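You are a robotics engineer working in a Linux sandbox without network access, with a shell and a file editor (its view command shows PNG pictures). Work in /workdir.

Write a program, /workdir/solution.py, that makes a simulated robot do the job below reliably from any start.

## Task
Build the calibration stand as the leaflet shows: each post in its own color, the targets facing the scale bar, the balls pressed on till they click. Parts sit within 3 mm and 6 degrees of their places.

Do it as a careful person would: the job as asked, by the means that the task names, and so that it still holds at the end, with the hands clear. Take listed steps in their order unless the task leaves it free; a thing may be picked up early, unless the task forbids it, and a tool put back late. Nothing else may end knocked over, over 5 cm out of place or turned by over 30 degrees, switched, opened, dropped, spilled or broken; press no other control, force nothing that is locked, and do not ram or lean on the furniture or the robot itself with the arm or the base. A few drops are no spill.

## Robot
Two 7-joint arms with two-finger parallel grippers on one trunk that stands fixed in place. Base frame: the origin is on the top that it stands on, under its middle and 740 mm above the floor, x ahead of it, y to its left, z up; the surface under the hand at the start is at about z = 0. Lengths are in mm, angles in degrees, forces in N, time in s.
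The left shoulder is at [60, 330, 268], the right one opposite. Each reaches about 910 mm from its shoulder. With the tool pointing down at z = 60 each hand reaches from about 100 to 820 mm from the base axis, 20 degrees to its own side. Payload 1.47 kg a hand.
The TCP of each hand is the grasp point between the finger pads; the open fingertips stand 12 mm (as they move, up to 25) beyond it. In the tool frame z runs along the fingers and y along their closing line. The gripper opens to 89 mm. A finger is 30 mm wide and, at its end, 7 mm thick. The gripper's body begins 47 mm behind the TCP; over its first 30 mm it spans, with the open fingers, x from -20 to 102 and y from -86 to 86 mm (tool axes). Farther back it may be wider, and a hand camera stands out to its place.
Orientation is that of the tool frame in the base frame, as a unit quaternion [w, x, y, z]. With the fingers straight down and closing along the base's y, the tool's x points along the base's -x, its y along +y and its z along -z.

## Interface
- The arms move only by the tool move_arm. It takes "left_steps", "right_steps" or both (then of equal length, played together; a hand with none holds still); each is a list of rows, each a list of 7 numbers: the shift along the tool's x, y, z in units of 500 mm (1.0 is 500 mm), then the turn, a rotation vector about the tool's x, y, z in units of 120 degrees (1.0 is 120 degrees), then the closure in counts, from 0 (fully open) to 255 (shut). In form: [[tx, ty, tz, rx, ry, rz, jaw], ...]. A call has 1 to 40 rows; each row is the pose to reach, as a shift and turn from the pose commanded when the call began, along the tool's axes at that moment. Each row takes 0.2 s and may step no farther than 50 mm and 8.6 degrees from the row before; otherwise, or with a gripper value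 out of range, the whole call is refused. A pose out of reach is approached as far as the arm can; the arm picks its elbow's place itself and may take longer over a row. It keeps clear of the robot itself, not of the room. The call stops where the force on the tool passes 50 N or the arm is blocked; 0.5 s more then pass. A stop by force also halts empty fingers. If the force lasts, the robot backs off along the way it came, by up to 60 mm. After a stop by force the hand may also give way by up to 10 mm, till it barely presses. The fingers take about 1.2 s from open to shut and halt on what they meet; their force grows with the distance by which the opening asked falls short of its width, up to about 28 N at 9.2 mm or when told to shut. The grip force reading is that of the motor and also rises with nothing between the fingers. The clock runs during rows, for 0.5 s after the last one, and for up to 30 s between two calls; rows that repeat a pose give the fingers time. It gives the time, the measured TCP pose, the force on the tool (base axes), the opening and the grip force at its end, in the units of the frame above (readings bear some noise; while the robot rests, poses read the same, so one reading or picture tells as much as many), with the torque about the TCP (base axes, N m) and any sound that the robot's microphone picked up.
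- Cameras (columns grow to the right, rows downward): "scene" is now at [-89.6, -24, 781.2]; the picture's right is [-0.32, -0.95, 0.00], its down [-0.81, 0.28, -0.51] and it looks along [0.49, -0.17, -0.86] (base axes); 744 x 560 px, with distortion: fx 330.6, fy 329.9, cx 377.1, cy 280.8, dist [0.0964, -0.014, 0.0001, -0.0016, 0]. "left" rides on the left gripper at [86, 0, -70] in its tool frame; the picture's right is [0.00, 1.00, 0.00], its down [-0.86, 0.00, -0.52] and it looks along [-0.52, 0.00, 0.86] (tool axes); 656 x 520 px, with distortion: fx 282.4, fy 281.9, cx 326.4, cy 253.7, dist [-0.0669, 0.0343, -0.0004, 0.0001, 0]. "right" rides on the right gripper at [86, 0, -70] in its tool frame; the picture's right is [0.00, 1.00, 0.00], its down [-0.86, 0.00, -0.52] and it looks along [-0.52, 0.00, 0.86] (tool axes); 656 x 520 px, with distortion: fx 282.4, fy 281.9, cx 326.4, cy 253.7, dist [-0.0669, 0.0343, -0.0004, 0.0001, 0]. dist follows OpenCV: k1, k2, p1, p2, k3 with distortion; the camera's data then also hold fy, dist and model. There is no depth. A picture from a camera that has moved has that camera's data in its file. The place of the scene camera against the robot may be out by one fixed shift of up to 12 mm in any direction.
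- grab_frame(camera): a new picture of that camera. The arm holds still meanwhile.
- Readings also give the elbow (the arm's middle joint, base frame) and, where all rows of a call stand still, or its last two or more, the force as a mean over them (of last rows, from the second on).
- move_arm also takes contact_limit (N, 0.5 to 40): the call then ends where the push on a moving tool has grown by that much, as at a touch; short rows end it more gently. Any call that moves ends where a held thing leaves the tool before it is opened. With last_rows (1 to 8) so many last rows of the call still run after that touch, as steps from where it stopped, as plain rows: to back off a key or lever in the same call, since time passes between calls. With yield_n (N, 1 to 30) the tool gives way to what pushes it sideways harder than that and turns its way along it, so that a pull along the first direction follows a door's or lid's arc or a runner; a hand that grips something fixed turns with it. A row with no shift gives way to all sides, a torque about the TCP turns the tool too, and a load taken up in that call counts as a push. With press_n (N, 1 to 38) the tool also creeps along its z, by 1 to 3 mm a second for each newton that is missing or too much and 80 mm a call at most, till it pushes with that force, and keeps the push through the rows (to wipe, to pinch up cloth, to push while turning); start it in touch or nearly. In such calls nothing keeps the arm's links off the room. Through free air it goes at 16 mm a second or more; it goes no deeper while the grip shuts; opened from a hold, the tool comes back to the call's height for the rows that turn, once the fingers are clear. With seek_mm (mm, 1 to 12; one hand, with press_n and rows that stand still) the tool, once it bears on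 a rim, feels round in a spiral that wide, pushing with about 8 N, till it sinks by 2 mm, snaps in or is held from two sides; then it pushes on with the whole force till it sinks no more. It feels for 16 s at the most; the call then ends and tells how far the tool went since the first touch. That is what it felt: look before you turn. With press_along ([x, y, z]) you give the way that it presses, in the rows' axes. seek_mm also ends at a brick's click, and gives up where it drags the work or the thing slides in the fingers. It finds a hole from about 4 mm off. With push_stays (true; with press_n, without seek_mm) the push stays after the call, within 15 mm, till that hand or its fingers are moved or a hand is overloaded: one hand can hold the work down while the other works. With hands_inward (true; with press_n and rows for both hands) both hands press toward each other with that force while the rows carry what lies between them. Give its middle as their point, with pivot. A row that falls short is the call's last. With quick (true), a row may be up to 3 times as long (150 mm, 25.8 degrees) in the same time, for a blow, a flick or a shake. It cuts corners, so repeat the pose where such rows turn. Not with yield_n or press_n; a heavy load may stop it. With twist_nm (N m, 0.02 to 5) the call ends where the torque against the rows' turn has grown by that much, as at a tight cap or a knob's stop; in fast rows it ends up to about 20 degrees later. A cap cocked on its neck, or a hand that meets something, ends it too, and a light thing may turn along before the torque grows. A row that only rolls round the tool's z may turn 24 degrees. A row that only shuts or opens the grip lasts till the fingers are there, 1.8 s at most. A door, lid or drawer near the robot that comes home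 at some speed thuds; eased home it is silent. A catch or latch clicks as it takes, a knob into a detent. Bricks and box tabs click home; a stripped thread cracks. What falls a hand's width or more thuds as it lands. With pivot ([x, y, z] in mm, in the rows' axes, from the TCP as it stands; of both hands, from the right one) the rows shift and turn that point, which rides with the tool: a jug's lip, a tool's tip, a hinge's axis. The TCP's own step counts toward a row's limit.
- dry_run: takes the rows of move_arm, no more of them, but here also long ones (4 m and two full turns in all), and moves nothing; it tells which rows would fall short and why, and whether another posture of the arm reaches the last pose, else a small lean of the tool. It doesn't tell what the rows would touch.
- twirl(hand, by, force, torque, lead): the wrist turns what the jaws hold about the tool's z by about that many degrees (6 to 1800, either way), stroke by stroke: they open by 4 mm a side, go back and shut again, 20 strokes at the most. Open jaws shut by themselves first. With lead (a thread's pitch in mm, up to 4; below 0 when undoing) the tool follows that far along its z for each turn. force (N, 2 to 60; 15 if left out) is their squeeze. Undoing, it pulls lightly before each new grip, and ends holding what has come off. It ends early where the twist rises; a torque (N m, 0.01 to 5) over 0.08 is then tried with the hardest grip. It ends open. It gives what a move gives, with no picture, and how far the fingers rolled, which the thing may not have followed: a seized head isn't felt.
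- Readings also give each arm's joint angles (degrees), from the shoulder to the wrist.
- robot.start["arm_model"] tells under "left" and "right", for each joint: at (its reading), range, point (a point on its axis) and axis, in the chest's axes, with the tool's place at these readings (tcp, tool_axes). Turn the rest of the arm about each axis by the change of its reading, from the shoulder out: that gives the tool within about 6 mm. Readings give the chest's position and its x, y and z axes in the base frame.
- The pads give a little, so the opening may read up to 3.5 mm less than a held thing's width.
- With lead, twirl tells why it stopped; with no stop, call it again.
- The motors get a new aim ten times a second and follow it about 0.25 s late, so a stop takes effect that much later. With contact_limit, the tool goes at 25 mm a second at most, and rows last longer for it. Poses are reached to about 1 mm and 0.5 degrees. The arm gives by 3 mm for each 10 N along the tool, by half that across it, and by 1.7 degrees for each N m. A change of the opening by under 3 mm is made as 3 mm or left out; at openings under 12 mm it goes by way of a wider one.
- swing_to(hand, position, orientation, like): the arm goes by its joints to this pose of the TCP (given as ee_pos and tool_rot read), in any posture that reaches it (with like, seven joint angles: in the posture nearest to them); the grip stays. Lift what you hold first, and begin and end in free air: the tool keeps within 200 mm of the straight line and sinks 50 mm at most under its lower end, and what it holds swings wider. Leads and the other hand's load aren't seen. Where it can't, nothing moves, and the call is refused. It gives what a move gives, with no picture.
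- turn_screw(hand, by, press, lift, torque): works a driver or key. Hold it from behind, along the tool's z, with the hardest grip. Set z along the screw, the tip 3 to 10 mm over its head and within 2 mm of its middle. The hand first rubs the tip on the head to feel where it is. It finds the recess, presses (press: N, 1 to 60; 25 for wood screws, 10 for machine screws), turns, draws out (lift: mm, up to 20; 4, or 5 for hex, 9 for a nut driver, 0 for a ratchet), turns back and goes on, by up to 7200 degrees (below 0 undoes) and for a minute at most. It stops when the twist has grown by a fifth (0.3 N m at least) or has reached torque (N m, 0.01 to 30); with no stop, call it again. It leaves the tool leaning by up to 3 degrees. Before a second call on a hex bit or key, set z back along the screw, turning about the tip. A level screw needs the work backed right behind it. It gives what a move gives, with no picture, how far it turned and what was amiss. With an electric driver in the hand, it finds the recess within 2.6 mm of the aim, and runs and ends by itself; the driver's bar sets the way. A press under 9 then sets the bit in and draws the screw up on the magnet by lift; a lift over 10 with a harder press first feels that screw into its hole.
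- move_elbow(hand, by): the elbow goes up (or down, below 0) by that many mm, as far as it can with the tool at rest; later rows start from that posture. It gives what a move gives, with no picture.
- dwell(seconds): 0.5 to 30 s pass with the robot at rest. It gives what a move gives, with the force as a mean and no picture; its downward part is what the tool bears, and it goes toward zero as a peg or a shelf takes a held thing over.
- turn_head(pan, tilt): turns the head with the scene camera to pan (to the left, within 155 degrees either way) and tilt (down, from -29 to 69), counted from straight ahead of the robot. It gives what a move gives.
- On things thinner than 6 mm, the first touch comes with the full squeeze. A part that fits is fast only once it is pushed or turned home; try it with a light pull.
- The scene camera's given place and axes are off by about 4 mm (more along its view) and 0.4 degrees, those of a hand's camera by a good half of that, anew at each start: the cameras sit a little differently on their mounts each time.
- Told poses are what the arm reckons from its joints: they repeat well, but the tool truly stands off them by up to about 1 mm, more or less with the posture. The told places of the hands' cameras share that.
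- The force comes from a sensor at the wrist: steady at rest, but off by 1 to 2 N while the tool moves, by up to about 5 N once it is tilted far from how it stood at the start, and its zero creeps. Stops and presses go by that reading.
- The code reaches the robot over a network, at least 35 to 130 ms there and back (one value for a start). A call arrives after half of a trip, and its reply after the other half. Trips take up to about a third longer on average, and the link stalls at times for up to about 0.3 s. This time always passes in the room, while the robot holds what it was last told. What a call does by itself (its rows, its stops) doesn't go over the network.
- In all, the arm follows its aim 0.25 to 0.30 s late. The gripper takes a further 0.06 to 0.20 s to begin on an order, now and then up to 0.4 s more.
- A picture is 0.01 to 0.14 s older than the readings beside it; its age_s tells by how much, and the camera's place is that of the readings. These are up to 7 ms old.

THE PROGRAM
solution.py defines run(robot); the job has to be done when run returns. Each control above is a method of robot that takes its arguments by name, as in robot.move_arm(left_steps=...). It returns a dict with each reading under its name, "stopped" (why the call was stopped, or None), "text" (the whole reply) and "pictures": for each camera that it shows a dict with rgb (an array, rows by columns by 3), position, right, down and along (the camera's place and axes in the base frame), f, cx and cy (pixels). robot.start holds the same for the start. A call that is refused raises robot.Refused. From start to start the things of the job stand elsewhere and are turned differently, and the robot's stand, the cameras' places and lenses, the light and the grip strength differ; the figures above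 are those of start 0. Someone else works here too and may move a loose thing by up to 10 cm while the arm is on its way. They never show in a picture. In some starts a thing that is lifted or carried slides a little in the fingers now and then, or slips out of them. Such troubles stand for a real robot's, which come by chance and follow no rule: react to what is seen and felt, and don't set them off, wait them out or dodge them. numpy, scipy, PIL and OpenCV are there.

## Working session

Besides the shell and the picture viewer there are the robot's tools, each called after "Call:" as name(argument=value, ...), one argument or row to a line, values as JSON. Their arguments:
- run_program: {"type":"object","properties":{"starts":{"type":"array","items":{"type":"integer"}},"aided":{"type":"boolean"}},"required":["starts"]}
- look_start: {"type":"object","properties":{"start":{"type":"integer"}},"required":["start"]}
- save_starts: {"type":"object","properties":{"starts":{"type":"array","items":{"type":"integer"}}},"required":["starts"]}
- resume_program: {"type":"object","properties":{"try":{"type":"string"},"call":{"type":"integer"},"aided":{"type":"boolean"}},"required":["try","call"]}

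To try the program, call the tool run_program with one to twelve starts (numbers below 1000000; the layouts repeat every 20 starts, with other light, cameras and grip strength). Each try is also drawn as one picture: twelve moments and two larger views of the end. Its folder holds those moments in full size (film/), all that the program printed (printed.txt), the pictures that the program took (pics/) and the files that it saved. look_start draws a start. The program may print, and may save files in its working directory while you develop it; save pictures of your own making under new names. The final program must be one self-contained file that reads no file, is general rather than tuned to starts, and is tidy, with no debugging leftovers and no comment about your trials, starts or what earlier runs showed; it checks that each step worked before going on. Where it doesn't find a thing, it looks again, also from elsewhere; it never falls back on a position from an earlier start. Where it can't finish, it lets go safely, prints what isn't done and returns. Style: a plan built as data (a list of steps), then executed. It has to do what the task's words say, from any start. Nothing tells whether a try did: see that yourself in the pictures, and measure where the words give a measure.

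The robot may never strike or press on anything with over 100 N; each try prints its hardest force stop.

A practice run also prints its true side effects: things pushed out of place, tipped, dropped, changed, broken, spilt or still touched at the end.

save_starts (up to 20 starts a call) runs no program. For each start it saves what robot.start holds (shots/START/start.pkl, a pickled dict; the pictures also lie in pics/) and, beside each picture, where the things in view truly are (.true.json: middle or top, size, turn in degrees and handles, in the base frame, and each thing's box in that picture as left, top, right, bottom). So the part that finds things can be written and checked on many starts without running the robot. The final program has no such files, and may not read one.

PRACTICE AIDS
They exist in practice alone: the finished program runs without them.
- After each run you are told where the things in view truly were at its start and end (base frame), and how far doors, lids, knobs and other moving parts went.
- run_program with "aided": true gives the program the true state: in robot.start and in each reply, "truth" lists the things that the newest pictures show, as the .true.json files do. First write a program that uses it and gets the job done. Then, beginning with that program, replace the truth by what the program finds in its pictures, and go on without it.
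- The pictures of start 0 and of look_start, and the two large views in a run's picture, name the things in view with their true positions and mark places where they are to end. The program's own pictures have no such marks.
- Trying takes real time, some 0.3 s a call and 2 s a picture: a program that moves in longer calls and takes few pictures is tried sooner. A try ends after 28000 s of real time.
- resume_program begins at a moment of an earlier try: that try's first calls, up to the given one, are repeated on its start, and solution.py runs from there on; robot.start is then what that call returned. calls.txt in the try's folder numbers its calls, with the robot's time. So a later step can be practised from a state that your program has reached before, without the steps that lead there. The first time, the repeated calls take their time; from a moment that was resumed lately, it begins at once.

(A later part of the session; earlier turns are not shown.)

```bash
cd /workdir && ls -la . src dev && wc -l src/* && cat src/10_math.py src/20_parts.py
```

```text
.:
total 104
drwxr-xr-x  9 agent agent  4096 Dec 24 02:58 .
drwxr-xr-x 22 root  root   4096 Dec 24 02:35 ..
-rwxr-xr-x  1 agent agent   141 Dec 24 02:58 build.sh
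drwxr-xr-x  2 agent agent  4096 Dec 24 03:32 dev
drwxr-xr-x  2 agent agent  4096 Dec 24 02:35 pics
drwxr-xr-x 21 agent agent  4096 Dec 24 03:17 runs
drwxr-xr-x 22 agent agent  4096 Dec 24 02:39 shots
-rw-r--r--  1 agent agent 58190 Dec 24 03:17 solution.py
drwxr-xr-x  2 agent agent  4096 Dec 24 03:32 src
drwxr-xr-x  3 agent agent  4096 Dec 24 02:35 start0
drwxr-xr-x  2 agent agent  4096 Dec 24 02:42 v

dev:
total 88
drwxr-xr-x 2 agent agent 4096 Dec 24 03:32 .
drwxr-xr-x 9 agent agent 4096 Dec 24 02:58 ..
-rw-r--r-- 1 agent agent 1458 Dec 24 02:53 armfit.py
-rw-r--r-- 1 agent agent 1884 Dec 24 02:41 base0.py
-rw-r--r-- 1 agent agent 1257 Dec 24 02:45 cam0.py
-rw-r--r-- 1 agent agent 4783 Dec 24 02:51 dims.py
-rw-r--r-- 1 agent agent 1401 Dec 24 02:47 exp1.py
-rw-r--r-- 1 agent agent 1915 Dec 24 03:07 hook_aided.py
-rw-r--r-- 1 agent agent 2051 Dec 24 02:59 hook_survey.py
-rw-r--r-- 1 agent agent 1022 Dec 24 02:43 kin0.py
-rw-r--r-- 1 agent agent 3600 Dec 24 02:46 kin1.py
-rwxr-xr-x 1 agent agent  170 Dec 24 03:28 lg.sh
-rw-r--r-- 1 agent agent 4306 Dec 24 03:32 lib.py
-rw-r--r-- 1 agent agent 1036 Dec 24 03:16 ov.py
-rw-r--r-- 1 agent agent 2976 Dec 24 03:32 spy.py
-rw-r--r-- 1 agent agent  873 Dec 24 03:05 t_cal.py
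-rw-r--r-- 1 agent agent  925 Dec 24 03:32 t_find0.py
-rw-r--r-- 1 agent agent  804 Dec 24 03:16 t_noise.py
-rw-r--r-- 1 agent agent 1251 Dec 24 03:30 t_paint.py
-rw-r--r-- 1 agent agent  776 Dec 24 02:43 vt.py

src:
total 92
drwxr-xr-x 2 agent agent  4096 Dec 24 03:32 .
drwxr-xr-x 9 agent agent  4096 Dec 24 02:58 ..
-rw-r--r-- 1 agent agent  7229 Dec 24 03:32 10_math.py
-rw-r--r-- 1 agent agent  4645 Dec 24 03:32 20_parts.py
-rw-r--r-- 1 agent agent  5431 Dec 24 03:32 30_vision.py
-rw-r--r-- 1 agent agent  5660 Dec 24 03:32 32_fit.py
-rw-r--r-- 1 agent agent  8076 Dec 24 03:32 34_find.py
-rw-r--r-- 1 agent agent 17330 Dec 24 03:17 40_arm.py
-rw-r--r-- 1 agent agent  1879 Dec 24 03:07 50_world.py
-rw-r--r-- 1 agent agent  4113 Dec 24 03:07 60_grasp.py
-rw-r--r-- 1 agent agent  8496 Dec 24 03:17 70_build.py
  201 src/10_math.py
  110 src/20_parts.py
  108 src/30_vision.py
  104 src/32_fit.py
  144 src/34_find.py
  348 src/40_arm.py
   42 src/50_world.py
  102 src/60_grasp.py
  177 src/70_build.py
 1336 total
import itertools
from dataclasses import dataclass, field

import cv2
import numpy as np
from scipy.sparse.csgraph import dijkstra
from scipy.spatial.transform import Rotation

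X, Y, Z = EYE = np.eye(3)


# ---------------------------------------------------------------- geometry

def unit(v):
    v = np.asarray(v, float)
    return v / np.maximum(np.linalg.norm(v, axis=-1, keepdims=True), 1e-12)


def norm(v):
    return np.linalg.norm(v, axis=-1)


def turned(vector):
    """Rotation matrix of a rotation vector in degrees."""
    return Rotation.from_rotvec(np.array(vector, float), degrees=True).as_matrix()


def spin(axis, degrees):
    return turned(np.multiply.outer(degrees, unit(axis)))


def turn_of(R):
    return Rotation.from_matrix(R).as_rotvec(degrees=True)


def angle(a, b):
    return np.degrees(np.arccos(np.clip((unit(a) * unit(b)).sum(-1), -1, 1)))


def onto(a, b):
    """The least turn that takes direction a to direction b."""
    axis = np.cross(a, b)
    return spin(axis if norm(axis) > 1e-9 else np.cross(a, (0.6, 0.8, 0.1)), angle(a, b))


def directions(count):
    """Unit vectors spread evenly over the sphere."""
    z, turn = (np.arange(count) + 0.5) / count * 2 - 1, np.arange(count) * np.pi * (3 - 5 ** 0.5)
    return np.c_[np.sqrt(1 - z * z) * np.cos(turn), np.sqrt(1 - z * z) * np.sin(turn), z]


def heading(v):
    return np.degrees(np.arctan2(v[1], v[0]))


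class Pose:
    """A place and an orientation; a @ b chains two of them."""

    def __init__(self, p=(0, 0, 0), R=EYE):
        self.p, self.R = np.array(p, float), np.array(R, float)

    def __matmul__(self, other):
        return Pose(self(other.p), self.R @ other.R)

    def __call__(self, points):
        return np.asarray(points, float) @ self.R.T + self.p

    def inverse(self):
        return Pose(-self.p @ self.R, self.R.T)

    def local(self, points):
        return (np.asarray(points, float) - self.p) @ self.R

    def shifted(self, by):
        return Pose(self.p + by, self.R)

    def nudged(self, step):
        """Shifted by step[:3] and turned by step[3:], both in its own axes."""
        return self @ Pose(step[:3], turned(step[3:6]))

    def swung(self, R, about):
        """Turned by R, given in the outer frame, about a point."""
        return Pose(about + R @ (self.p - about), R @ self.R)

    def step_to(self, other):
        return np.r_[self.local(other.p), turn_of(self.R.T @ other.R)]


def flat(x, y, z=0.0, yaw=0.0):
    return Pose((x, y, z), spin(Z, yaw))


def pointing(yaw=0.0, pitch=0.0):
    """Tool axes: fingers down, leaned by pitch toward where the camera looks."""
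    return spin(Z, yaw) @ spin(Y, 180.0 - pitch)


@dataclass
class Solid:
    """A box, a rod along z or a ball, given by its half sizes."""
    kind: str
    pose: Pose
    half: np.ndarray
    paint: str
    crisp: bool = True

    def moved(self, pose):
        return Solid(self.kind, pose @ self.pose, self.half, self.paint, self.crisp)

    def distance(self, points):
        q = self.pose.local(points)
        if self.kind == 'ball':
            return norm(q) - self.half[0]
        if self.kind == 'rod':
            q = np.stack([norm(q[..., :2]), np.abs(q[..., 2])], -1) - self.half[1:]
        else:
            q = np.abs(q) - self.half
        return norm(np.maximum(q, 0)) + np.minimum(q.max(-1), 0)

    def depth(self, eye, rays):
        """How far each unit ray from the eye goes till it enters the solid."""
        o, d = self.pose.local(eye), rays @ self.pose.R
        d = np.where(np.abs(d) < 1e-9, 1e-9, d)
        ends = np.stack([(-self.half - o) / d, (self.half - o) / d])
        near, far = ends.min(0).max(1), ends.max(0).min(1)
        if self.kind != 'box':
            n = 3 if self.kind == 'ball' else 2
            a, b = (d[:, :n] ** 2).sum(1), d[:, :n] @ o[:n]
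            square = b * b - a * (o[:n] @ o[:n] - self.half[0] ** 2)
            root = np.sqrt(np.maximum(square, 0))
            near = np.maximum(near, (-b - root) / a)
            far = np.where(square > 0, np.minimum(far, (root - b) / a), -1)
        return np.where((near < far) & (near > 0), near, np.inf)

    def outline(self, eye, gap):
        """Points on the silhouette seen from the eye, and its direction at each."""
        o, h = self.pose.local(eye), self.half
        points, ways = [np.zeros((0, 3))], [np.zeros((0, 3))]

        def line(middle, axis):
            count = int(2 * h[axis] / gap)
            if count:
                along = ((np.arange(count) + 0.5) / count * 2 - 1) * (h[axis] - 0.3 * gap)
                points.append(middle + np.outer(along, EYE[axis]))
                ways.append(np.tile(EYE[axis], (count, 1)))

        turns = np.linspace(0, 2 * np.pi, max(12, int(2 * np.pi * h[0] / gap)), endpoint=False)
        ring = np.c_[np.cos(turns), np.sin(turns), 0 * turns]
        if self.kind == 'box':
            for axis, s, t in itertools.product(range(3), (-1, 1), (-1, 1)):
                i, j = (axis + 1) % 3, (axis + 2) % 3
                if (s * o[i] > h[i]) != (t * o[j] > h[j]):
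                    line(s * h[i] * EYE[i] + t * h[j] * EYE[j], axis)
        elif self.kind == 'rod':
            for s in (-1, 1):
                rim = ring[(ring @ o > h[0]) != (s * o[2] > h[2])]
                points.append(rim * h[0] + s * h[2] * Z)
                ways.append(np.cross(Z, rim))
                if norm(o[:2]) > h[0]:
                    side = heading(o) + s * np.degrees(np.arccos(h[0] / norm(o[:2])))
                    line(spin(Z, side) @ X * h[0], 2)
        else:
            sine, w = min(h[0] / norm(o), 1.0), unit(o)
            u = unit(np.cross(w, EYE[np.argmin(np.abs(w))]))
            rim = ring @ np.array([u, np.cross(w, u), w])
            points.append(h[0] * (rim * np.sqrt(1 - sine ** 2) + sine * w))
            ways.append(np.cross(w, rim))
        return self.pose(np.vstack(points)), np.vstack(ways) @ self.pose.R.T


def box(x, y, z, paint, crisp=True):
    """A box between the given lower and upper limits."""
    limits = np.array([x, y, z], float)
    return Solid('box', Pose(limits.mean(1)), np.ptp(limits, axis=1) / 2, paint, crisp)


def rod(x, y, z, radius, paint, crisp=True):
    return Solid('rod', Pose((x, y, np.mean(z))), np.array([radius, radius, np.ptp(z) / 2]), paint, crisp)


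def sphere(centre, radius, paint):
    return Solid('ball', Pose(centre), np.full(3, float(radius)), paint)


def distance_to(solids, points):
    return np.min([s.distance(points) for s in solids] + [np.full(np.shape(points)[:-1], 1e4)], axis=0)


def cast(solids, eye, rays):
    """Index and depth of the first solid along each ray; -1 where it meets the table."""
    depth = np.where(rays[:, 2] < -1e-3, -eye[2] / np.minimum(rays[:, 2], -1e-3), 1e5)
    index = np.full(len(rays), -1)
    for i, solid in enumerate(solids):
        way = solid.pose.p - eye
        room = way @ way - solid.half @ solid.half
        near = np.flatnonzero(rays @ way > np.sqrt(room)) if room > 0 else np.arange(len(rays))
        if len(near):
            depths = solid.depth(eye, rays[near])
            first = depths < depth[near]
            index[near[first]], depth[near[first]] = i, depths[first]
    return index, depth


# ---------------------------------------------------------------- the kit

# Colours as they appear once a picture is balanced on the table's wood, with their factors in shade and in light.
PAINTS = {
    'wood': ((200, 165, 105), 0.4, 1.2), 'black': ((36, 38, 39), 0.5, 1.35), 'slate': ((66, 68, 68), 0.55, 1.25),
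    'holder': ((60, 61, 59), 0.5, 2.0), 'frame': ((110, 110, 106), 0.35, 1.7), 'gray': ((90, 88, 82), 0.55, 1.6),
    'steel': ((110, 105, 95), 0.2, 2.3), 'alu': ((200, 202, 198), 0.5, 1.3), 'white': ((198, 194, 182), 0.5, 1.3),
    'paper': ((170, 163, 150), 0.7, 1.45), 'ink': ((36, 33, 29), 0.4, 1.8), 'print': ((185, 177, 160), 0.15, 1.3),
    'red': ((100, 16, 15), 0.4, 2.2), 'yellow': ((140, 100, 15), 0.45, 1.7), 'blue': ((20, 48, 80), 0.45, 2.3),
    'orange': ((200, 100, 45), 0.45, 1.3), 'finger': ((40, 37, 32), 0.3, 2.0),
}
PLATE_TOP, SEAT_HEIGHT, RACK_TOP = 16.0, 18.0, 9.0
POST_LENGTHS = {'red': 80.0, 'yellow': 140.0, 'blue': 110.0}
TIP_LENGTH = 10.0
SOCKETS = {'red': (35, 85), 'yellow': (40, 0), 'blue': (35, -85)}
SLOTS = {'left': (-8, 48), 'right': (-8, -48)}
PIN_X, PIN_Y = -48, 70
SOCKET_TOP, SLOT_TOP, PIN_TOP = 40.0, 32.0, 36.0
POST_HOLDERS = [(35, 60), (35, 0), (35, -60)]
TARGET_HOLDERS = [(-35, 40), (-35, -40)]
BALL_RADIUS, BALL_HEIGHT = 19.0, 29.0


def plate_shape():
    shape = [box((-69.7, 69.7), (-114.7, 114.7), (4, PLATE_TOP), 'black')]
    shape += [box((x - 7.4, x + 7.4), (y - 19.4, y + 19.4), (PLATE_TOP, SLOT_TOP), 'frame') for x, y in SLOTS.values()]
    shape += [rod(x, y, (PLATE_TOP, SOCKET_TOP), 13.3, colour) for colour, (x, y) in SOCKETS.items()]
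    shape += [box((x - 4, x + 4), (y - 16, y + 16), (SLOT_TOP, SLOT_TOP + 0.1), 'ink', False) for x, y in SLOTS.values()]
    shape += [rod(x, y, (SOCKET_TOP, SOCKET_TOP + 0.1), 8, 'ink', False) for x, y in SOCKETS.values()]
    return shape + [rod(PIN_X, y, (PLATE_TOP, PIN_TOP), 4, 'steel', False) for y in (-PIN_Y, PIN_Y)]


def rack_shape():
    shape = [box((-59.6, 59.6), (-89.6, 89.6), (1.8, RACK_TOP), 'slate')]
    shape += [box((x - 8, x + 8), (y - 20, y + 20), (RACK_TOP, 20), 'holder', False) for x, y in TARGET_HOLDERS]
    return shape + [rod(x, y, (RACK_TOP, 22), 12, 'holder', False) for x, y in POST_HOLDERS]


def strip_shape():
    shape = [box((-24.6, 24.6), (-94.6, 94.6), (1.8, RACK_TOP), 'slate')]
    return shape + [rod(0, y, (RACK_TOP, 18), 4, 'holder', False) for y in (-65, 0, 65)]


def leaflet_shape():
    """The sheet leans back from its lower edge, which is the origin, onto a foot."""
    sheet = box((0, 2), (-209, 209), (0, 298), 'print').moved(Pose((0, 0, 3), spin(Y, 28.5)))
    return [sheet, box((8, 193), (-209, 209), (0, 3), 'print', False)]


def case_shape():
    return [box((-75, 75), (-100, 100), (0, 66), 'orange')]


def lens_shape():
    return [rod(0, 0, (0, 79), 33, 'ink')]


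def bar_shape():
    shape = [box((-85, 85), (-12, 12), (0, 12), 'alu')]
    shape += [box((x - 5, x + 5), (-9, 9), (12, 12.1), 'ink') for x in range(-50, 51, 20)]
    return shape + [rod(x, 0, (-0.1, 12.1), 4.5, 'ink', False) for x in (-PIN_Y, PIN_Y)]


def target_shape():
    """The checkered face looks along -x; the origin is the end of the tab."""
    shape = [box((-2.9, 2.9), (-24.6, 24.6), (18.2, 67.8), 'gray'), box((-2.9, 2.9), (-14.8, 14.8), (0, 18.2), 'gray')]
    for i, j in itertools.product((0, 1), (0, 1)):
        shape.append(box((-3.1, -2.9), (23 * i - 23, 23 * i), (20 + 23 * j, 43 + 23 * j), 'ink' if i == j else 'paper'))
    return shape


def post_shape(colour):
    neck = POST_LENGTHS[colour] - TIP_LENGTH
    return [rod(0, 0, (0, neck), 6.85, colour), rod(0, 0, (neck, neck + TIP_LENGTH), 4, 'steel', False)]


def ball_shape():
    """The origin is the sphere's centre; the collar opens along -z."""
    return [sphere((0, 0, 0), BALL_RADIUS, 'white'), rod(0, 0, (0.3 - BALL_HEIGHT, -16.5), 8.7, 'ink')]


# How each kind of part can rest: what is up in its own frame, and the height of its origin above the floor.
TIPPED = spin(Y, 68) @ Z
RESTS = {'bar': [(Z, 0), (-Z, 12), (Y, 12), (-Y, 12)], 'target': [(Z, 0), (X, 3), (-X, 3)],
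         'post': [(Z, 0), (X, 7)], 'ball': [(Z, BALL_HEIGHT), (TIPPED, BALL_RADIUS)]}
ROUND = ('post', 'ball')


@dataclass(eq=False)
class Thing:
    name: str
    kind: str
    shape: list
    pose: Pose = None
    seated: bool = False
    lost: bool = True
    probes: tuple = None

    def solids(self, pose=None):
        return [s.moved(pose or self.pose) for s in self.shape]

    @property
    def middle(self):
        return self.pose(self.shape[0].pose.p)


class Trouble(Exception):
    """A step did not work out this time."""
```

```bash
cd /workdir && cat src/30_vision.py src/32_fit.py src/34_find.py
```

```text
# ---------------------------------------------------------------- pictures

# How far a camera may sit off its given place, and a single view off that; last, an outline's bloom in pixels.
CAMERA_SPREAD = (2.0, 2.0, 4.0, 0.3, 0.3, 0.3)
VIEW_SPREAD = (0.5, 0.5, 0.5, 0.06, 0.06, 0.06, 0.25)


def tone(rgb):
    """Brightness and two colour contrasts, scaled so that a distance of 1 is a plain difference."""
    rgb = np.asarray(rgb, np.float32)
    total = rgb.sum(-1) + 45
    return np.stack([np.log(total), 5 * (rgb[..., 0] - rgb[..., 2]) / total,
                     5 * (rgb[..., 0] - rgb[..., 1]) / total], -1)


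def unlikeness(rgb, paint):
    """How far colours are from a paint, in whatever light it may lie."""
    colour, shade, light = PAINTS[paint]
    lit = np.clip(rgb.sum(-1) / sum(colour), shade, light)[..., None] * np.float32(colour)
    return norm((tone(rgb) - tone(lit)) * np.float32([1.4, 1, 1]))


def finger_solids(opening):
    tip, half = fingertip(opening), opening / 2
    return [box((-15.5, 15.5), sorted((side * half, side * (half + 8))), (tip - 40, tip), 'finger', False)
            for side in (-1, 1)]


class View:
    """A hand camera's picture, balanced on the table's colour, with the robot's own parts marked."""

    def __init__(self, picture, arm):
        self.arm = arm
        self.told = arm.pose @ arm.mount
        self.focal = np.array([picture['f'], picture.get('fy', picture['f'])])
        self.centre = np.array([picture['cx'], picture['cy']])
        self.lens = np.array(picture.get('dist', np.zeros(5)), float)
        self.rgb = picture['rgb'].astype(np.float32)
        self.tool, self.opening = arm.pose, arm.opening
        self.fingers = finger_solids(arm.opening)
        self.robot_range = self.trace_robot()
        self.balance()

    @property
    def pose(self):
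        return self.told.nudged(self.arm.camera_error)

    def trace_robot(self):
        """For each pixel, how far away the robot is in it; this hand's fingertips are left out."""
        tip, half, pose = fingertip(self.opening), self.opening / 2, self.pose
        hand = [box((-20, 28), (-50, 50), (-60, -43), 'white')]
        hand += [box((-17, 17), sorted((side * (half + 2), side * (half + 24))), (tip - 62, tip - 34), 'finger')
                 for side in (-1, 1)]
        hand += [box((-10, 10), sorted((side * (half + 10), side * (half + 43))), (tip - 85, tip - 46), 'finger')
                 for side in (-1, 1)]
        solids = [s.moved(self.tool) for s in hand] + HEAD_POLE
        for arm in (self.arm, self.arm.other):
            centres, radii = arm.body()
            count = (arm.chain.links <= 4).sum() if arm is self.arm else len(radii)
            solids += [sphere(c, r + 6, 'white') for c, r in zip(centres[:count], radii) if c[2] > r]
            solids.append(rod(*arm.chain.shoulder[:2], (0, 12), 67, 'white'))
        ranges = np.full(self.rgb.shape[:2], np.inf, np.float32)
        for solid in sorted(solids, key=lambda s: -s.distance(pose.p)):
            points = solid.outline(pose.p, max(2.0, solid.half.max() / 12))[0]
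            points = points[unit(pose.local(points))[:, 2] > 0.3]
            if len(points) > 2:
                hull = cv2.convexHull(np.round(self.pixels(points, pose)).astype(np.int32))
                cv2.fillConvexPoly(ranges, hull, float(solid.distance(pose.p)))
        return ranges

    def balance(self):
        uv = np.mgrid[4:self.rgb.shape[1]:8, 4:self.rgb.shape[0]:8].reshape(2, -1).T
        colours = self.rgb[uv[:, 1], uv[:, 0]]
        wooden = (self.rays(uv)[:, 2] < -0.2) & np.isinf(self.robot_range[uv[:, 1], uv[:, 0]])
        wooden &= colours[:, 0] > 1.25 * colours[:, 2]
        if wooden.sum() > 100:
            colours = colours[wooden]
            colours = colours[colours.sum(1) > 0.6 * np.percentile(colours.sum(1), 80)]
            self.rgb *= np.float32(PAINTS['wood'][0]) / np.maximum(np.median(colours, 0), 1)

    def pixels(self, points, pose=None):
        q = (pose or self.pose).local(points)
        depth = np.maximum(q[..., 2], 0.25 * norm(q))
        x, y = q[..., 0] / depth, q[..., 1] / depth
        k1, k2, p1, p2, k3 = self.lens
        r2 = x * x + y * y
        near = np.minimum(r2, 2.5)
        gain = 1 + near * (k1 + near * (k2 + near * k3))
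        return self.centre + self.focal * np.stack([x * gain + 2 * p1 * x * y + p2 * (r2 + 2 * x * x),
                                                    y * gain + 2 * p2 * x * y + p1 * (r2 + 2 * y * y)], -1)

    def rays(self, uv):
        matrix = np.array([[self.focal[0], 0, self.centre[0]], [0, self.focal[1], self.centre[1]], [0, 0, 1]])
        flat_uv = cv2.undistortPoints(np.asarray(uv, float).reshape(-1, 1, 2), matrix, self.lens).reshape(-1, 2)
        return unit(np.c_[flat_uv, np.ones(len(flat_uv))] @ self.pose.R.T)

    def shows(self, points, border=4):
        """Whether points are in the picture and not behind the robot."""
        height, width = self.robot_range.shape
        u, v = np.moveaxis(np.round(self.pixels(points)).astype(int), -1, 0)
        inside = (u >= border) & (u < width - border) & (v >= border) & (v < height - border)
        return inside & (norm(points - self.pose.p) < self.robot_range[v * inside, u * inside])

    def sample(self, uv):
        uv = uv.astype(np.float32)
        return cv2.remap(self.rgb, uv[..., 0], uv[..., 1], cv2.INTER_LINEAR, borderMode=cv2.BORDER_REPLICATE)


# ---------------------------------------------------------------- fitting shapes to pictures

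def paints_of(solids):
    return np.array([PAINTS[s.paint][0] for s in solids] + [PAINTS['wood'][0]], np.float32)


def find_edges(view, own, others, reach):
    """Samples the outlines of the own solids and seeks the true edge within reach (mm) of each sample.

    Gives the samples, their outward normals in the picture, the offsets in pixels and how plain each edge is.
    """
    eye = view.pose.p
    scale = view.focal[0] / norm(own[0].pose.p - eye)
    solids = own + others + [s.moved(view.tool) for s in view.fingers]
    traced = [s.outline(eye, 2.5 / scale) if s.crisp else (np.zeros((0, 3)),) * 2 for s in own]
    owner = np.repeat(np.arange(len(own)), [len(t[0]) for t in traced])
    points, ways = (np.vstack(column) for column in zip(*traced))
    uv = view.pixels(points)
    tangent = unit(view.pixels(points + 0.1 * ways) - uv)
    keep = view.shows(points)
    points, uv, tangent, owner = points[keep], uv[keep], tangent[keep], owner[keep]
    if not len(points):
        return None
    normal = tangent[:, ::-1] * [1, -1]
    probes = uv + np.array([-1.6, -0.3, 0.3, 1.6])[:, None, None] * normal
    hits = cast(solids, eye, view.rays(probes))[0].reshape(4, -1)
    side = (hits[1] == owner) * 1.0 - (hits[2] == owner)
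    paints = paints_of(solids)
    contrast = paints[hits[2]] - paints[hits[1]]
    keep = (side != 0) & (hits[0] == hits[1]) & (hits[2] == hits[3]) & (norm(contrast) > 25)
    keep &= cast(solids, eye, unit(points - eye))[1] > norm(points - eye) - 4
    keep &= ~np.array([s.paint == 'finger' for s in solids] + [False])[hits].any(0)
    if not keep.any():
        return None
    points, uv, tangent = points[keep], uv[keep], tangent[keep]
    normal, contrast = (a[keep] * side[keep, None] for a in (normal, contrast))
    span = np.clip(reach * scale, 1.5, 40)
    steps = np.arange(-span - 1.5, span + 1.51, 0.5)
    line = uv[:, None] + steps[:, None] * normal[:, None]
    profile = sum(view.sample(line + a * tangent[:, None]) for a in (-0.8, 0, 0.8)) / 3
    change, steps = profile[:, 4:] - profile[:, :-4], steps[2:-2]
    rise = np.maximum((change * unit(contrast)[:, None]).sum(-1), 0.6 * norm(change))
    rise = rise / np.clip(norm(contrast), 50, 80)[:, None]
    peaks = (rise[:, 1:-1] >= rise[:, :-2]) & (rise[:, 1:-1] >= rise[:, 2:])
    best = 1 + (np.minimum(rise[:, 1:-1], 0.6) * peaks / (1 + (steps[1:-1] / span) ** 2)).argmax(1)
    before, top, after = (rise[np.arange(len(best)), best + k] for k in (-1, 0, 1))
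    offset = steps[best] + 0.25 * np.clip((before - after) / np.minimum(before - 2 * top + after, -1e-6), -1, 1)
    plain = np.clip((top - 0.08) / 0.3, 0, 1) * peaks[np.arange(len(best)), best - 1]
    return points, normal, offset, plain


@dataclass
class Match:
    """A fitted pose, the number of outline samples in sight, and the share of them that lie on an edge."""
    pose: Pose
    seen: int = 0
    share: float = 0.0


def fit(thing, views, others, spread, reaches=(6, 4, 2.5, 1.5, 1), pose=None, frame=None, calibrate=False):
    """Moves a thing's outlines onto the edges in some views.

    spread tells how far it may be off, as shifts and turns in the frame (by default upright, at its middle).
    With calibrate the error of the camera, which is the same in all these views, is worked out as well.
    """
    pose = pose or thing.pose
    frame = frame or Pose(pose(thing.shape[0].pose.p))
    inside, arm = frame.inverse() @ pose, views[0].arm
    spreads = np.r_[spread, CAMERA_SPREAD if calibrate else np.full(6, 1e-4), np.tile(VIEW_SPREAD, len(views))]
    if len(views) == 1:
        spreads[12:18] = 1e-4
    state, match = np.r_[np.zeros(6), arm.camera_error * calibrate, np.zeros(7 * len(views))], Match(pose)
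    for reach in reaches:
        moved, blocks = frame.nudged(state), []
        for i, view in enumerate(views):
            found = find_edges(view, thing.solids(moved @ inside), others, reach)
            if found is None:
                continue
            points, normal, offset, plain = found
            uv, own = view.pixels(points), slice(12 + 7 * i, 19 + 7 * i)
            slope = np.stack([((view.pixels(points + 0.05 * axis) - uv) * normal).sum(1) / 0.05 for axis in EYE], 1)
            effect = np.zeros((len(points), len(state)))
            for columns, about, sign in ((slice(0, 6), moved, 1), (slice(6, 12), view.pose, -1)):
                along = sign * slope @ about.R
                effect[:, columns] = np.c_[along, np.radians(np.cross(about.local(points), along))]
            effect[:, own] = np.c_[effect[:, 6:12], np.ones(len(points))]
            blocks.append((effect, offset - effect[:, own] @ state[own], plain,
                           np.full(len(points), min(1, 150 / len(points))), reach * norm(slope)))
        if not blocks:
            return Match(pose)
        effect, offset, plain, thinning, span = (np.concatenate(column) for column in zip(*blocks))
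        step = np.zeros(len(state))
        for width in (1.0, 0.6, 0.4, 0.3, 0.25):
            weight = plain * thinning / (1 + ((offset - effect @ step) / np.maximum(width * span, 0.5)) ** 2) ** 2
            weighted = effect.T * weight / 0.7 ** 2
            step = np.linalg.solve(weighted @ effect + np.diag(spreads ** -2.0), weighted @ offset - state / spreads ** 2)
        state += step
        if calibrate:
            arm.camera_error = state[6:12].copy()
        on_edge = (np.abs(offset - effect @ step) < 1.2) & (plain > 0.15)
        match = Match(frame.nudged(state) @ inside, len(offset), on_edge.mean())
    return match


# ---------------------------------------------------------------- finding things anywhere

PAINT_NAMES = list(PAINTS)
BACKDROP = len(PAINT_NAMES)
OUTLOOKS = directions(90)


class Evidence:
    """Where a view shows a paint that the known things don't account for. It works at half the resolution."""

    def __init__(self, view, solids, table):
        self.view, self.pose = view, view.pose
        height, width = self.size = tuple(n // 2 for n in view.rgb.shape[:2])
        self.rgb = cv2.resize(view.rgb[:2 * height, :2 * width], (width, height), interpolation=cv2.INTER_AREA)
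        self.rays = view.rays(np.mgrid[:height, :width][::-1].reshape(2, -1).T * 2 + 0.5)
        self.depth = cast([], self.pose.p, self.rays)[1].reshape(self.size)
        self.blind = table.distance(self.pose.p + self.rays * self.depth.reshape(-1, 1)).reshape(self.size) > 1
        self.unlike = {'wood': unlikeness(self.rgb, 'wood')}
        self.oddness = np.minimum(self.unlike['wood'], 0.8)
        self.add(solids + [s.moved(view.tool) for s in view.fingers])

    def unlike_paint(self, paint):
        if paint not in self.unlike:
            self.unlike[paint] = unlikeness(self.rgb, paint)
        return self.unlike[paint]

    def add(self, solids):
        """Takes more solids as known."""
        index, depth = (a.reshape(self.size) for a in cast(solids, self.pose.p, self.rays))
        front = (index >= 0) & (depth < self.depth)
        self.depth = np.where(front, depth, self.depth)
        self.blind &= ~front
        for paint in {solids[i].paint for i in np.unique(index[front])}:
            area = front & np.isin(index, [i for i, s in enumerate(solids) if s.paint == paint])
            area = cv2.dilate(area.astype(np.uint8), np.ones((3, 3))) > 0
            self.oddness[area] = np.minimum(self.oddness, self.unlike_paint(paint))[area]
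            self.blind |= area & (paint in ('print', 'finger'))
        robot = np.isfinite(self.view.robot_range[:2 * self.size[0]:2, :2 * self.size[1]:2])
        self.reach = np.where(self.blind | robot, 0, self.depth + 5)
        self.maps, self.ready = np.zeros((BACKDROP + 1, *self.size), np.float32), {BACKDROP}
        self.maps[BACKDROP] = np.clip((0.35 - self.oddness) / 0.2, -1, 1)

    def votes(self, points, paints):
        """For each point, how much its pixel speaks for a paint (-1 to 1), and whether it is in sight."""
        for paint in set(np.unique(paints)) - self.ready:
            self.maps[paint] = np.clip((self.oddness - self.unlike_paint(PAINT_NAMES[paint])) / 0.35, -1, 1)
            self.ready.add(paint)
        u, v = np.moveaxis(np.floor(self.view.pixels(points, self.pose) / 2 + 0.25).astype(int), -1, 0)
        seen = (u >= 0) & (u < self.size[1]) & (v >= 0) & (v < self.size[0])
        u, v = u * seen, v * seen
        seen &= norm(points - self.pose.p) < self.reach[v, u]
        return self.maps[paints, v, u] * seen, seen


def make_probes(shape, count=64):
    """For each outlook on a shape: points spread over its paints and just beside it, and the paint due at each."""
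    random, lift = np.random.default_rng(0), Pose((0, 0, 1e4))
    solids, margin = [s.moved(lift) for s in shape], 5 + shape[0].half.max() / 15
    cloud = np.vstack([s.pose(random.uniform(-1, 1, (300 + 1500 * (s is solids[0]), 3)) * (s.half + margin))
                       for s in solids])
    gaps = distance_to(solids, cloud)
    cloud, gaps = cloud[gaps < margin], gaps[gaps < margin]
    codes = np.array([PAINT_NAMES.index(s.paint) for s in solids] + [BACKDROP])
    points, paints = [], []
    for outlook in OUTLOOKS:
        eye = solids[0].pose.p + 900 * outlook
        rays = unit(cloud - eye)
        index, depth = cast(solids, eye, rays)
        due = codes[index]
        spots = np.where(index[:, None] < 0, cloud, eye + rays * depth[:, None])
        chance = np.where(index < 0, 0, np.bincount(due)[due] ** -0.5)
        beside = (index < 0) * (gaps / margin) ** 2
        chance = 0.72 * chance / chance.sum() + 0.28 * beside / beside.sum()
        order = np.argsort(due, kind='stable')
        chosen = order[np.searchsorted(np.cumsum(chance[order]), (np.arange(count) + 0.5) / count)]
        points.append(lift.local(spots[chosen]))
        paints.append(due[chosen])
    return np.array(points), np.array(paints)


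def likeness(thing, R, middles, evidence):
    """How well the views bear out each of many poses of a thing, given by axes and middle; 1 is the best."""
    if thing.probes is None:
        thing.probes = make_probes(thing.shape)
    points, paints = thing.probes
    total, seen = 0.0, 0.0
    for item in evidence:
        outlook = (np.einsum('nij,ni->nj', R, item.pose.p - middles) @ OUTLOOKS.T).argmax(1)
        spots = (points[outlook] - thing.shape[0].pose.p) @ R.transpose(0, 2, 1) + middles[:, None]
        votes, shown = item.votes(spots, paints[outlook])
        total, seen = total + votes.mean(1), seen + shown.mean(1)
    return total / (seen + 0.1 + 0.05 * len(evidence))


def rough_poses(thing, evidence, window, guesses, random, count=4):
    """The likeliest poses of a thing in a window of the table, by random search on the paints alone."""
    middle, size, loose = thing.shape[0].pose.p, thing.shape[0].half.max(), thing.kind in RESTS
    gap = 8 if loose else 15
    heights = np.arange(3.0, 62, gap) if loose else [middle[2]]
    grid = np.stack(np.meshgrid(np.arange(*window[0], gap), np.arange(*window[1], gap), heights), -1).reshape(-1, 3)
    codes = np.array([[PAINT_NAMES.index(paint)] for paint in {s.paint for s in thing.shape if s.crisp}])
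    votes = [item.votes(grid, codes) for item in evidence]
    chance = sum(v.max(0) for v, _ in votes) / (sum(seen for _, seen in votes) + 0.5)
    chance = np.maximum(chance - 0.1, 1e-4) ** 3
    tilts = np.array([onto(up, Z) for up, _ in RESTS.get(thing.kind, [(Z, 0)])])
    middles = grid[random.choice(len(grid), 3000, p=chance / chance.sum())]
    R = spin(Z, random.uniform(0, 360, 3000)) @ tilts[random.integers(len(tilts), size=3000)]
    middles = np.vstack([middles, *[pose(middle) for pose in guesses]])
    R = np.concatenate([R, *[pose.R[None] for pose in guesses]])
    scores = likeness(thing, R, middles, evidence)

    def leaders(count, apart):
        chosen = []
        for i in np.argsort(-scores):
            near = norm(middles[chosen] - middles[i]) < apart
            if len(chosen) == count:
                break
            if not (near & (np.abs(R[chosen] - R[i]).max((1, 2)) < 0.5)).any() and near.sum() < 6:
                chosen.append(i)
        return R[chosen], middles[chosen], scores[chosen]

    for kept, scale in zip((60, 60, 40, 40, 30, 20, 20, 15, 12, 12), np.geomspace(1, 0.12, 10)):
        R, middles, scores = leaders(kept, 0.5 * size + 10)
        broods = (len(scores), 1000 // len(scores))
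        width = scale * random.uniform(0.1, 1, (*broods, 1))
        shifts = random.normal(size=(*broods, 3)) * width * (6 + 0.25 * size) * [1, 1, 0.4 * loose]
        turns = random.normal(size=(*broods, 3)) * width * (30 + 600 / size) * [0.6 * loose, 0.6 * loose, 1]
        shifts[:, 0] = turns[:, 0] = 0
        R, middles = turned(turns.reshape(-1, 3)).reshape(*broods, 3, 3) @ R[:, None], middles[:, None] + shifts
        scores = likeness(thing, R.reshape(-1, 3, 3), middles.reshape(-1, 3), evidence).reshape(broods)
        best = np.arange(len(scores)), scores.argmax(1)
        R, middles, scores = R[best], middles[best], scores[best]
    return [Pose(at - axes @ middle, axes) for axes, at, score in zip(*leaders(count, 0.5 * size + 10))
            if score > 0.5 * scores.max() > 0.05]


def twins(thing, pose):
    """A pose and those that are easily mistaken for it."""
    middle = np.mean([s.pose.p for s in thing.shape[:1]], 0)
    flips = {'bar': [spin(X, 90), spin(X, 180), spin(X, 270)], 'post': [spin(X, 180)],
             'target': [spin(Z, 180), spin(X, 90), spin(X, 180), spin(X, 270), spin(Y, 180)]}.get(thing.kind, [spin(Z, 180)])
    return [pose] + [pose @ Pose(middle - R @ middle, R) for R in flips]
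```

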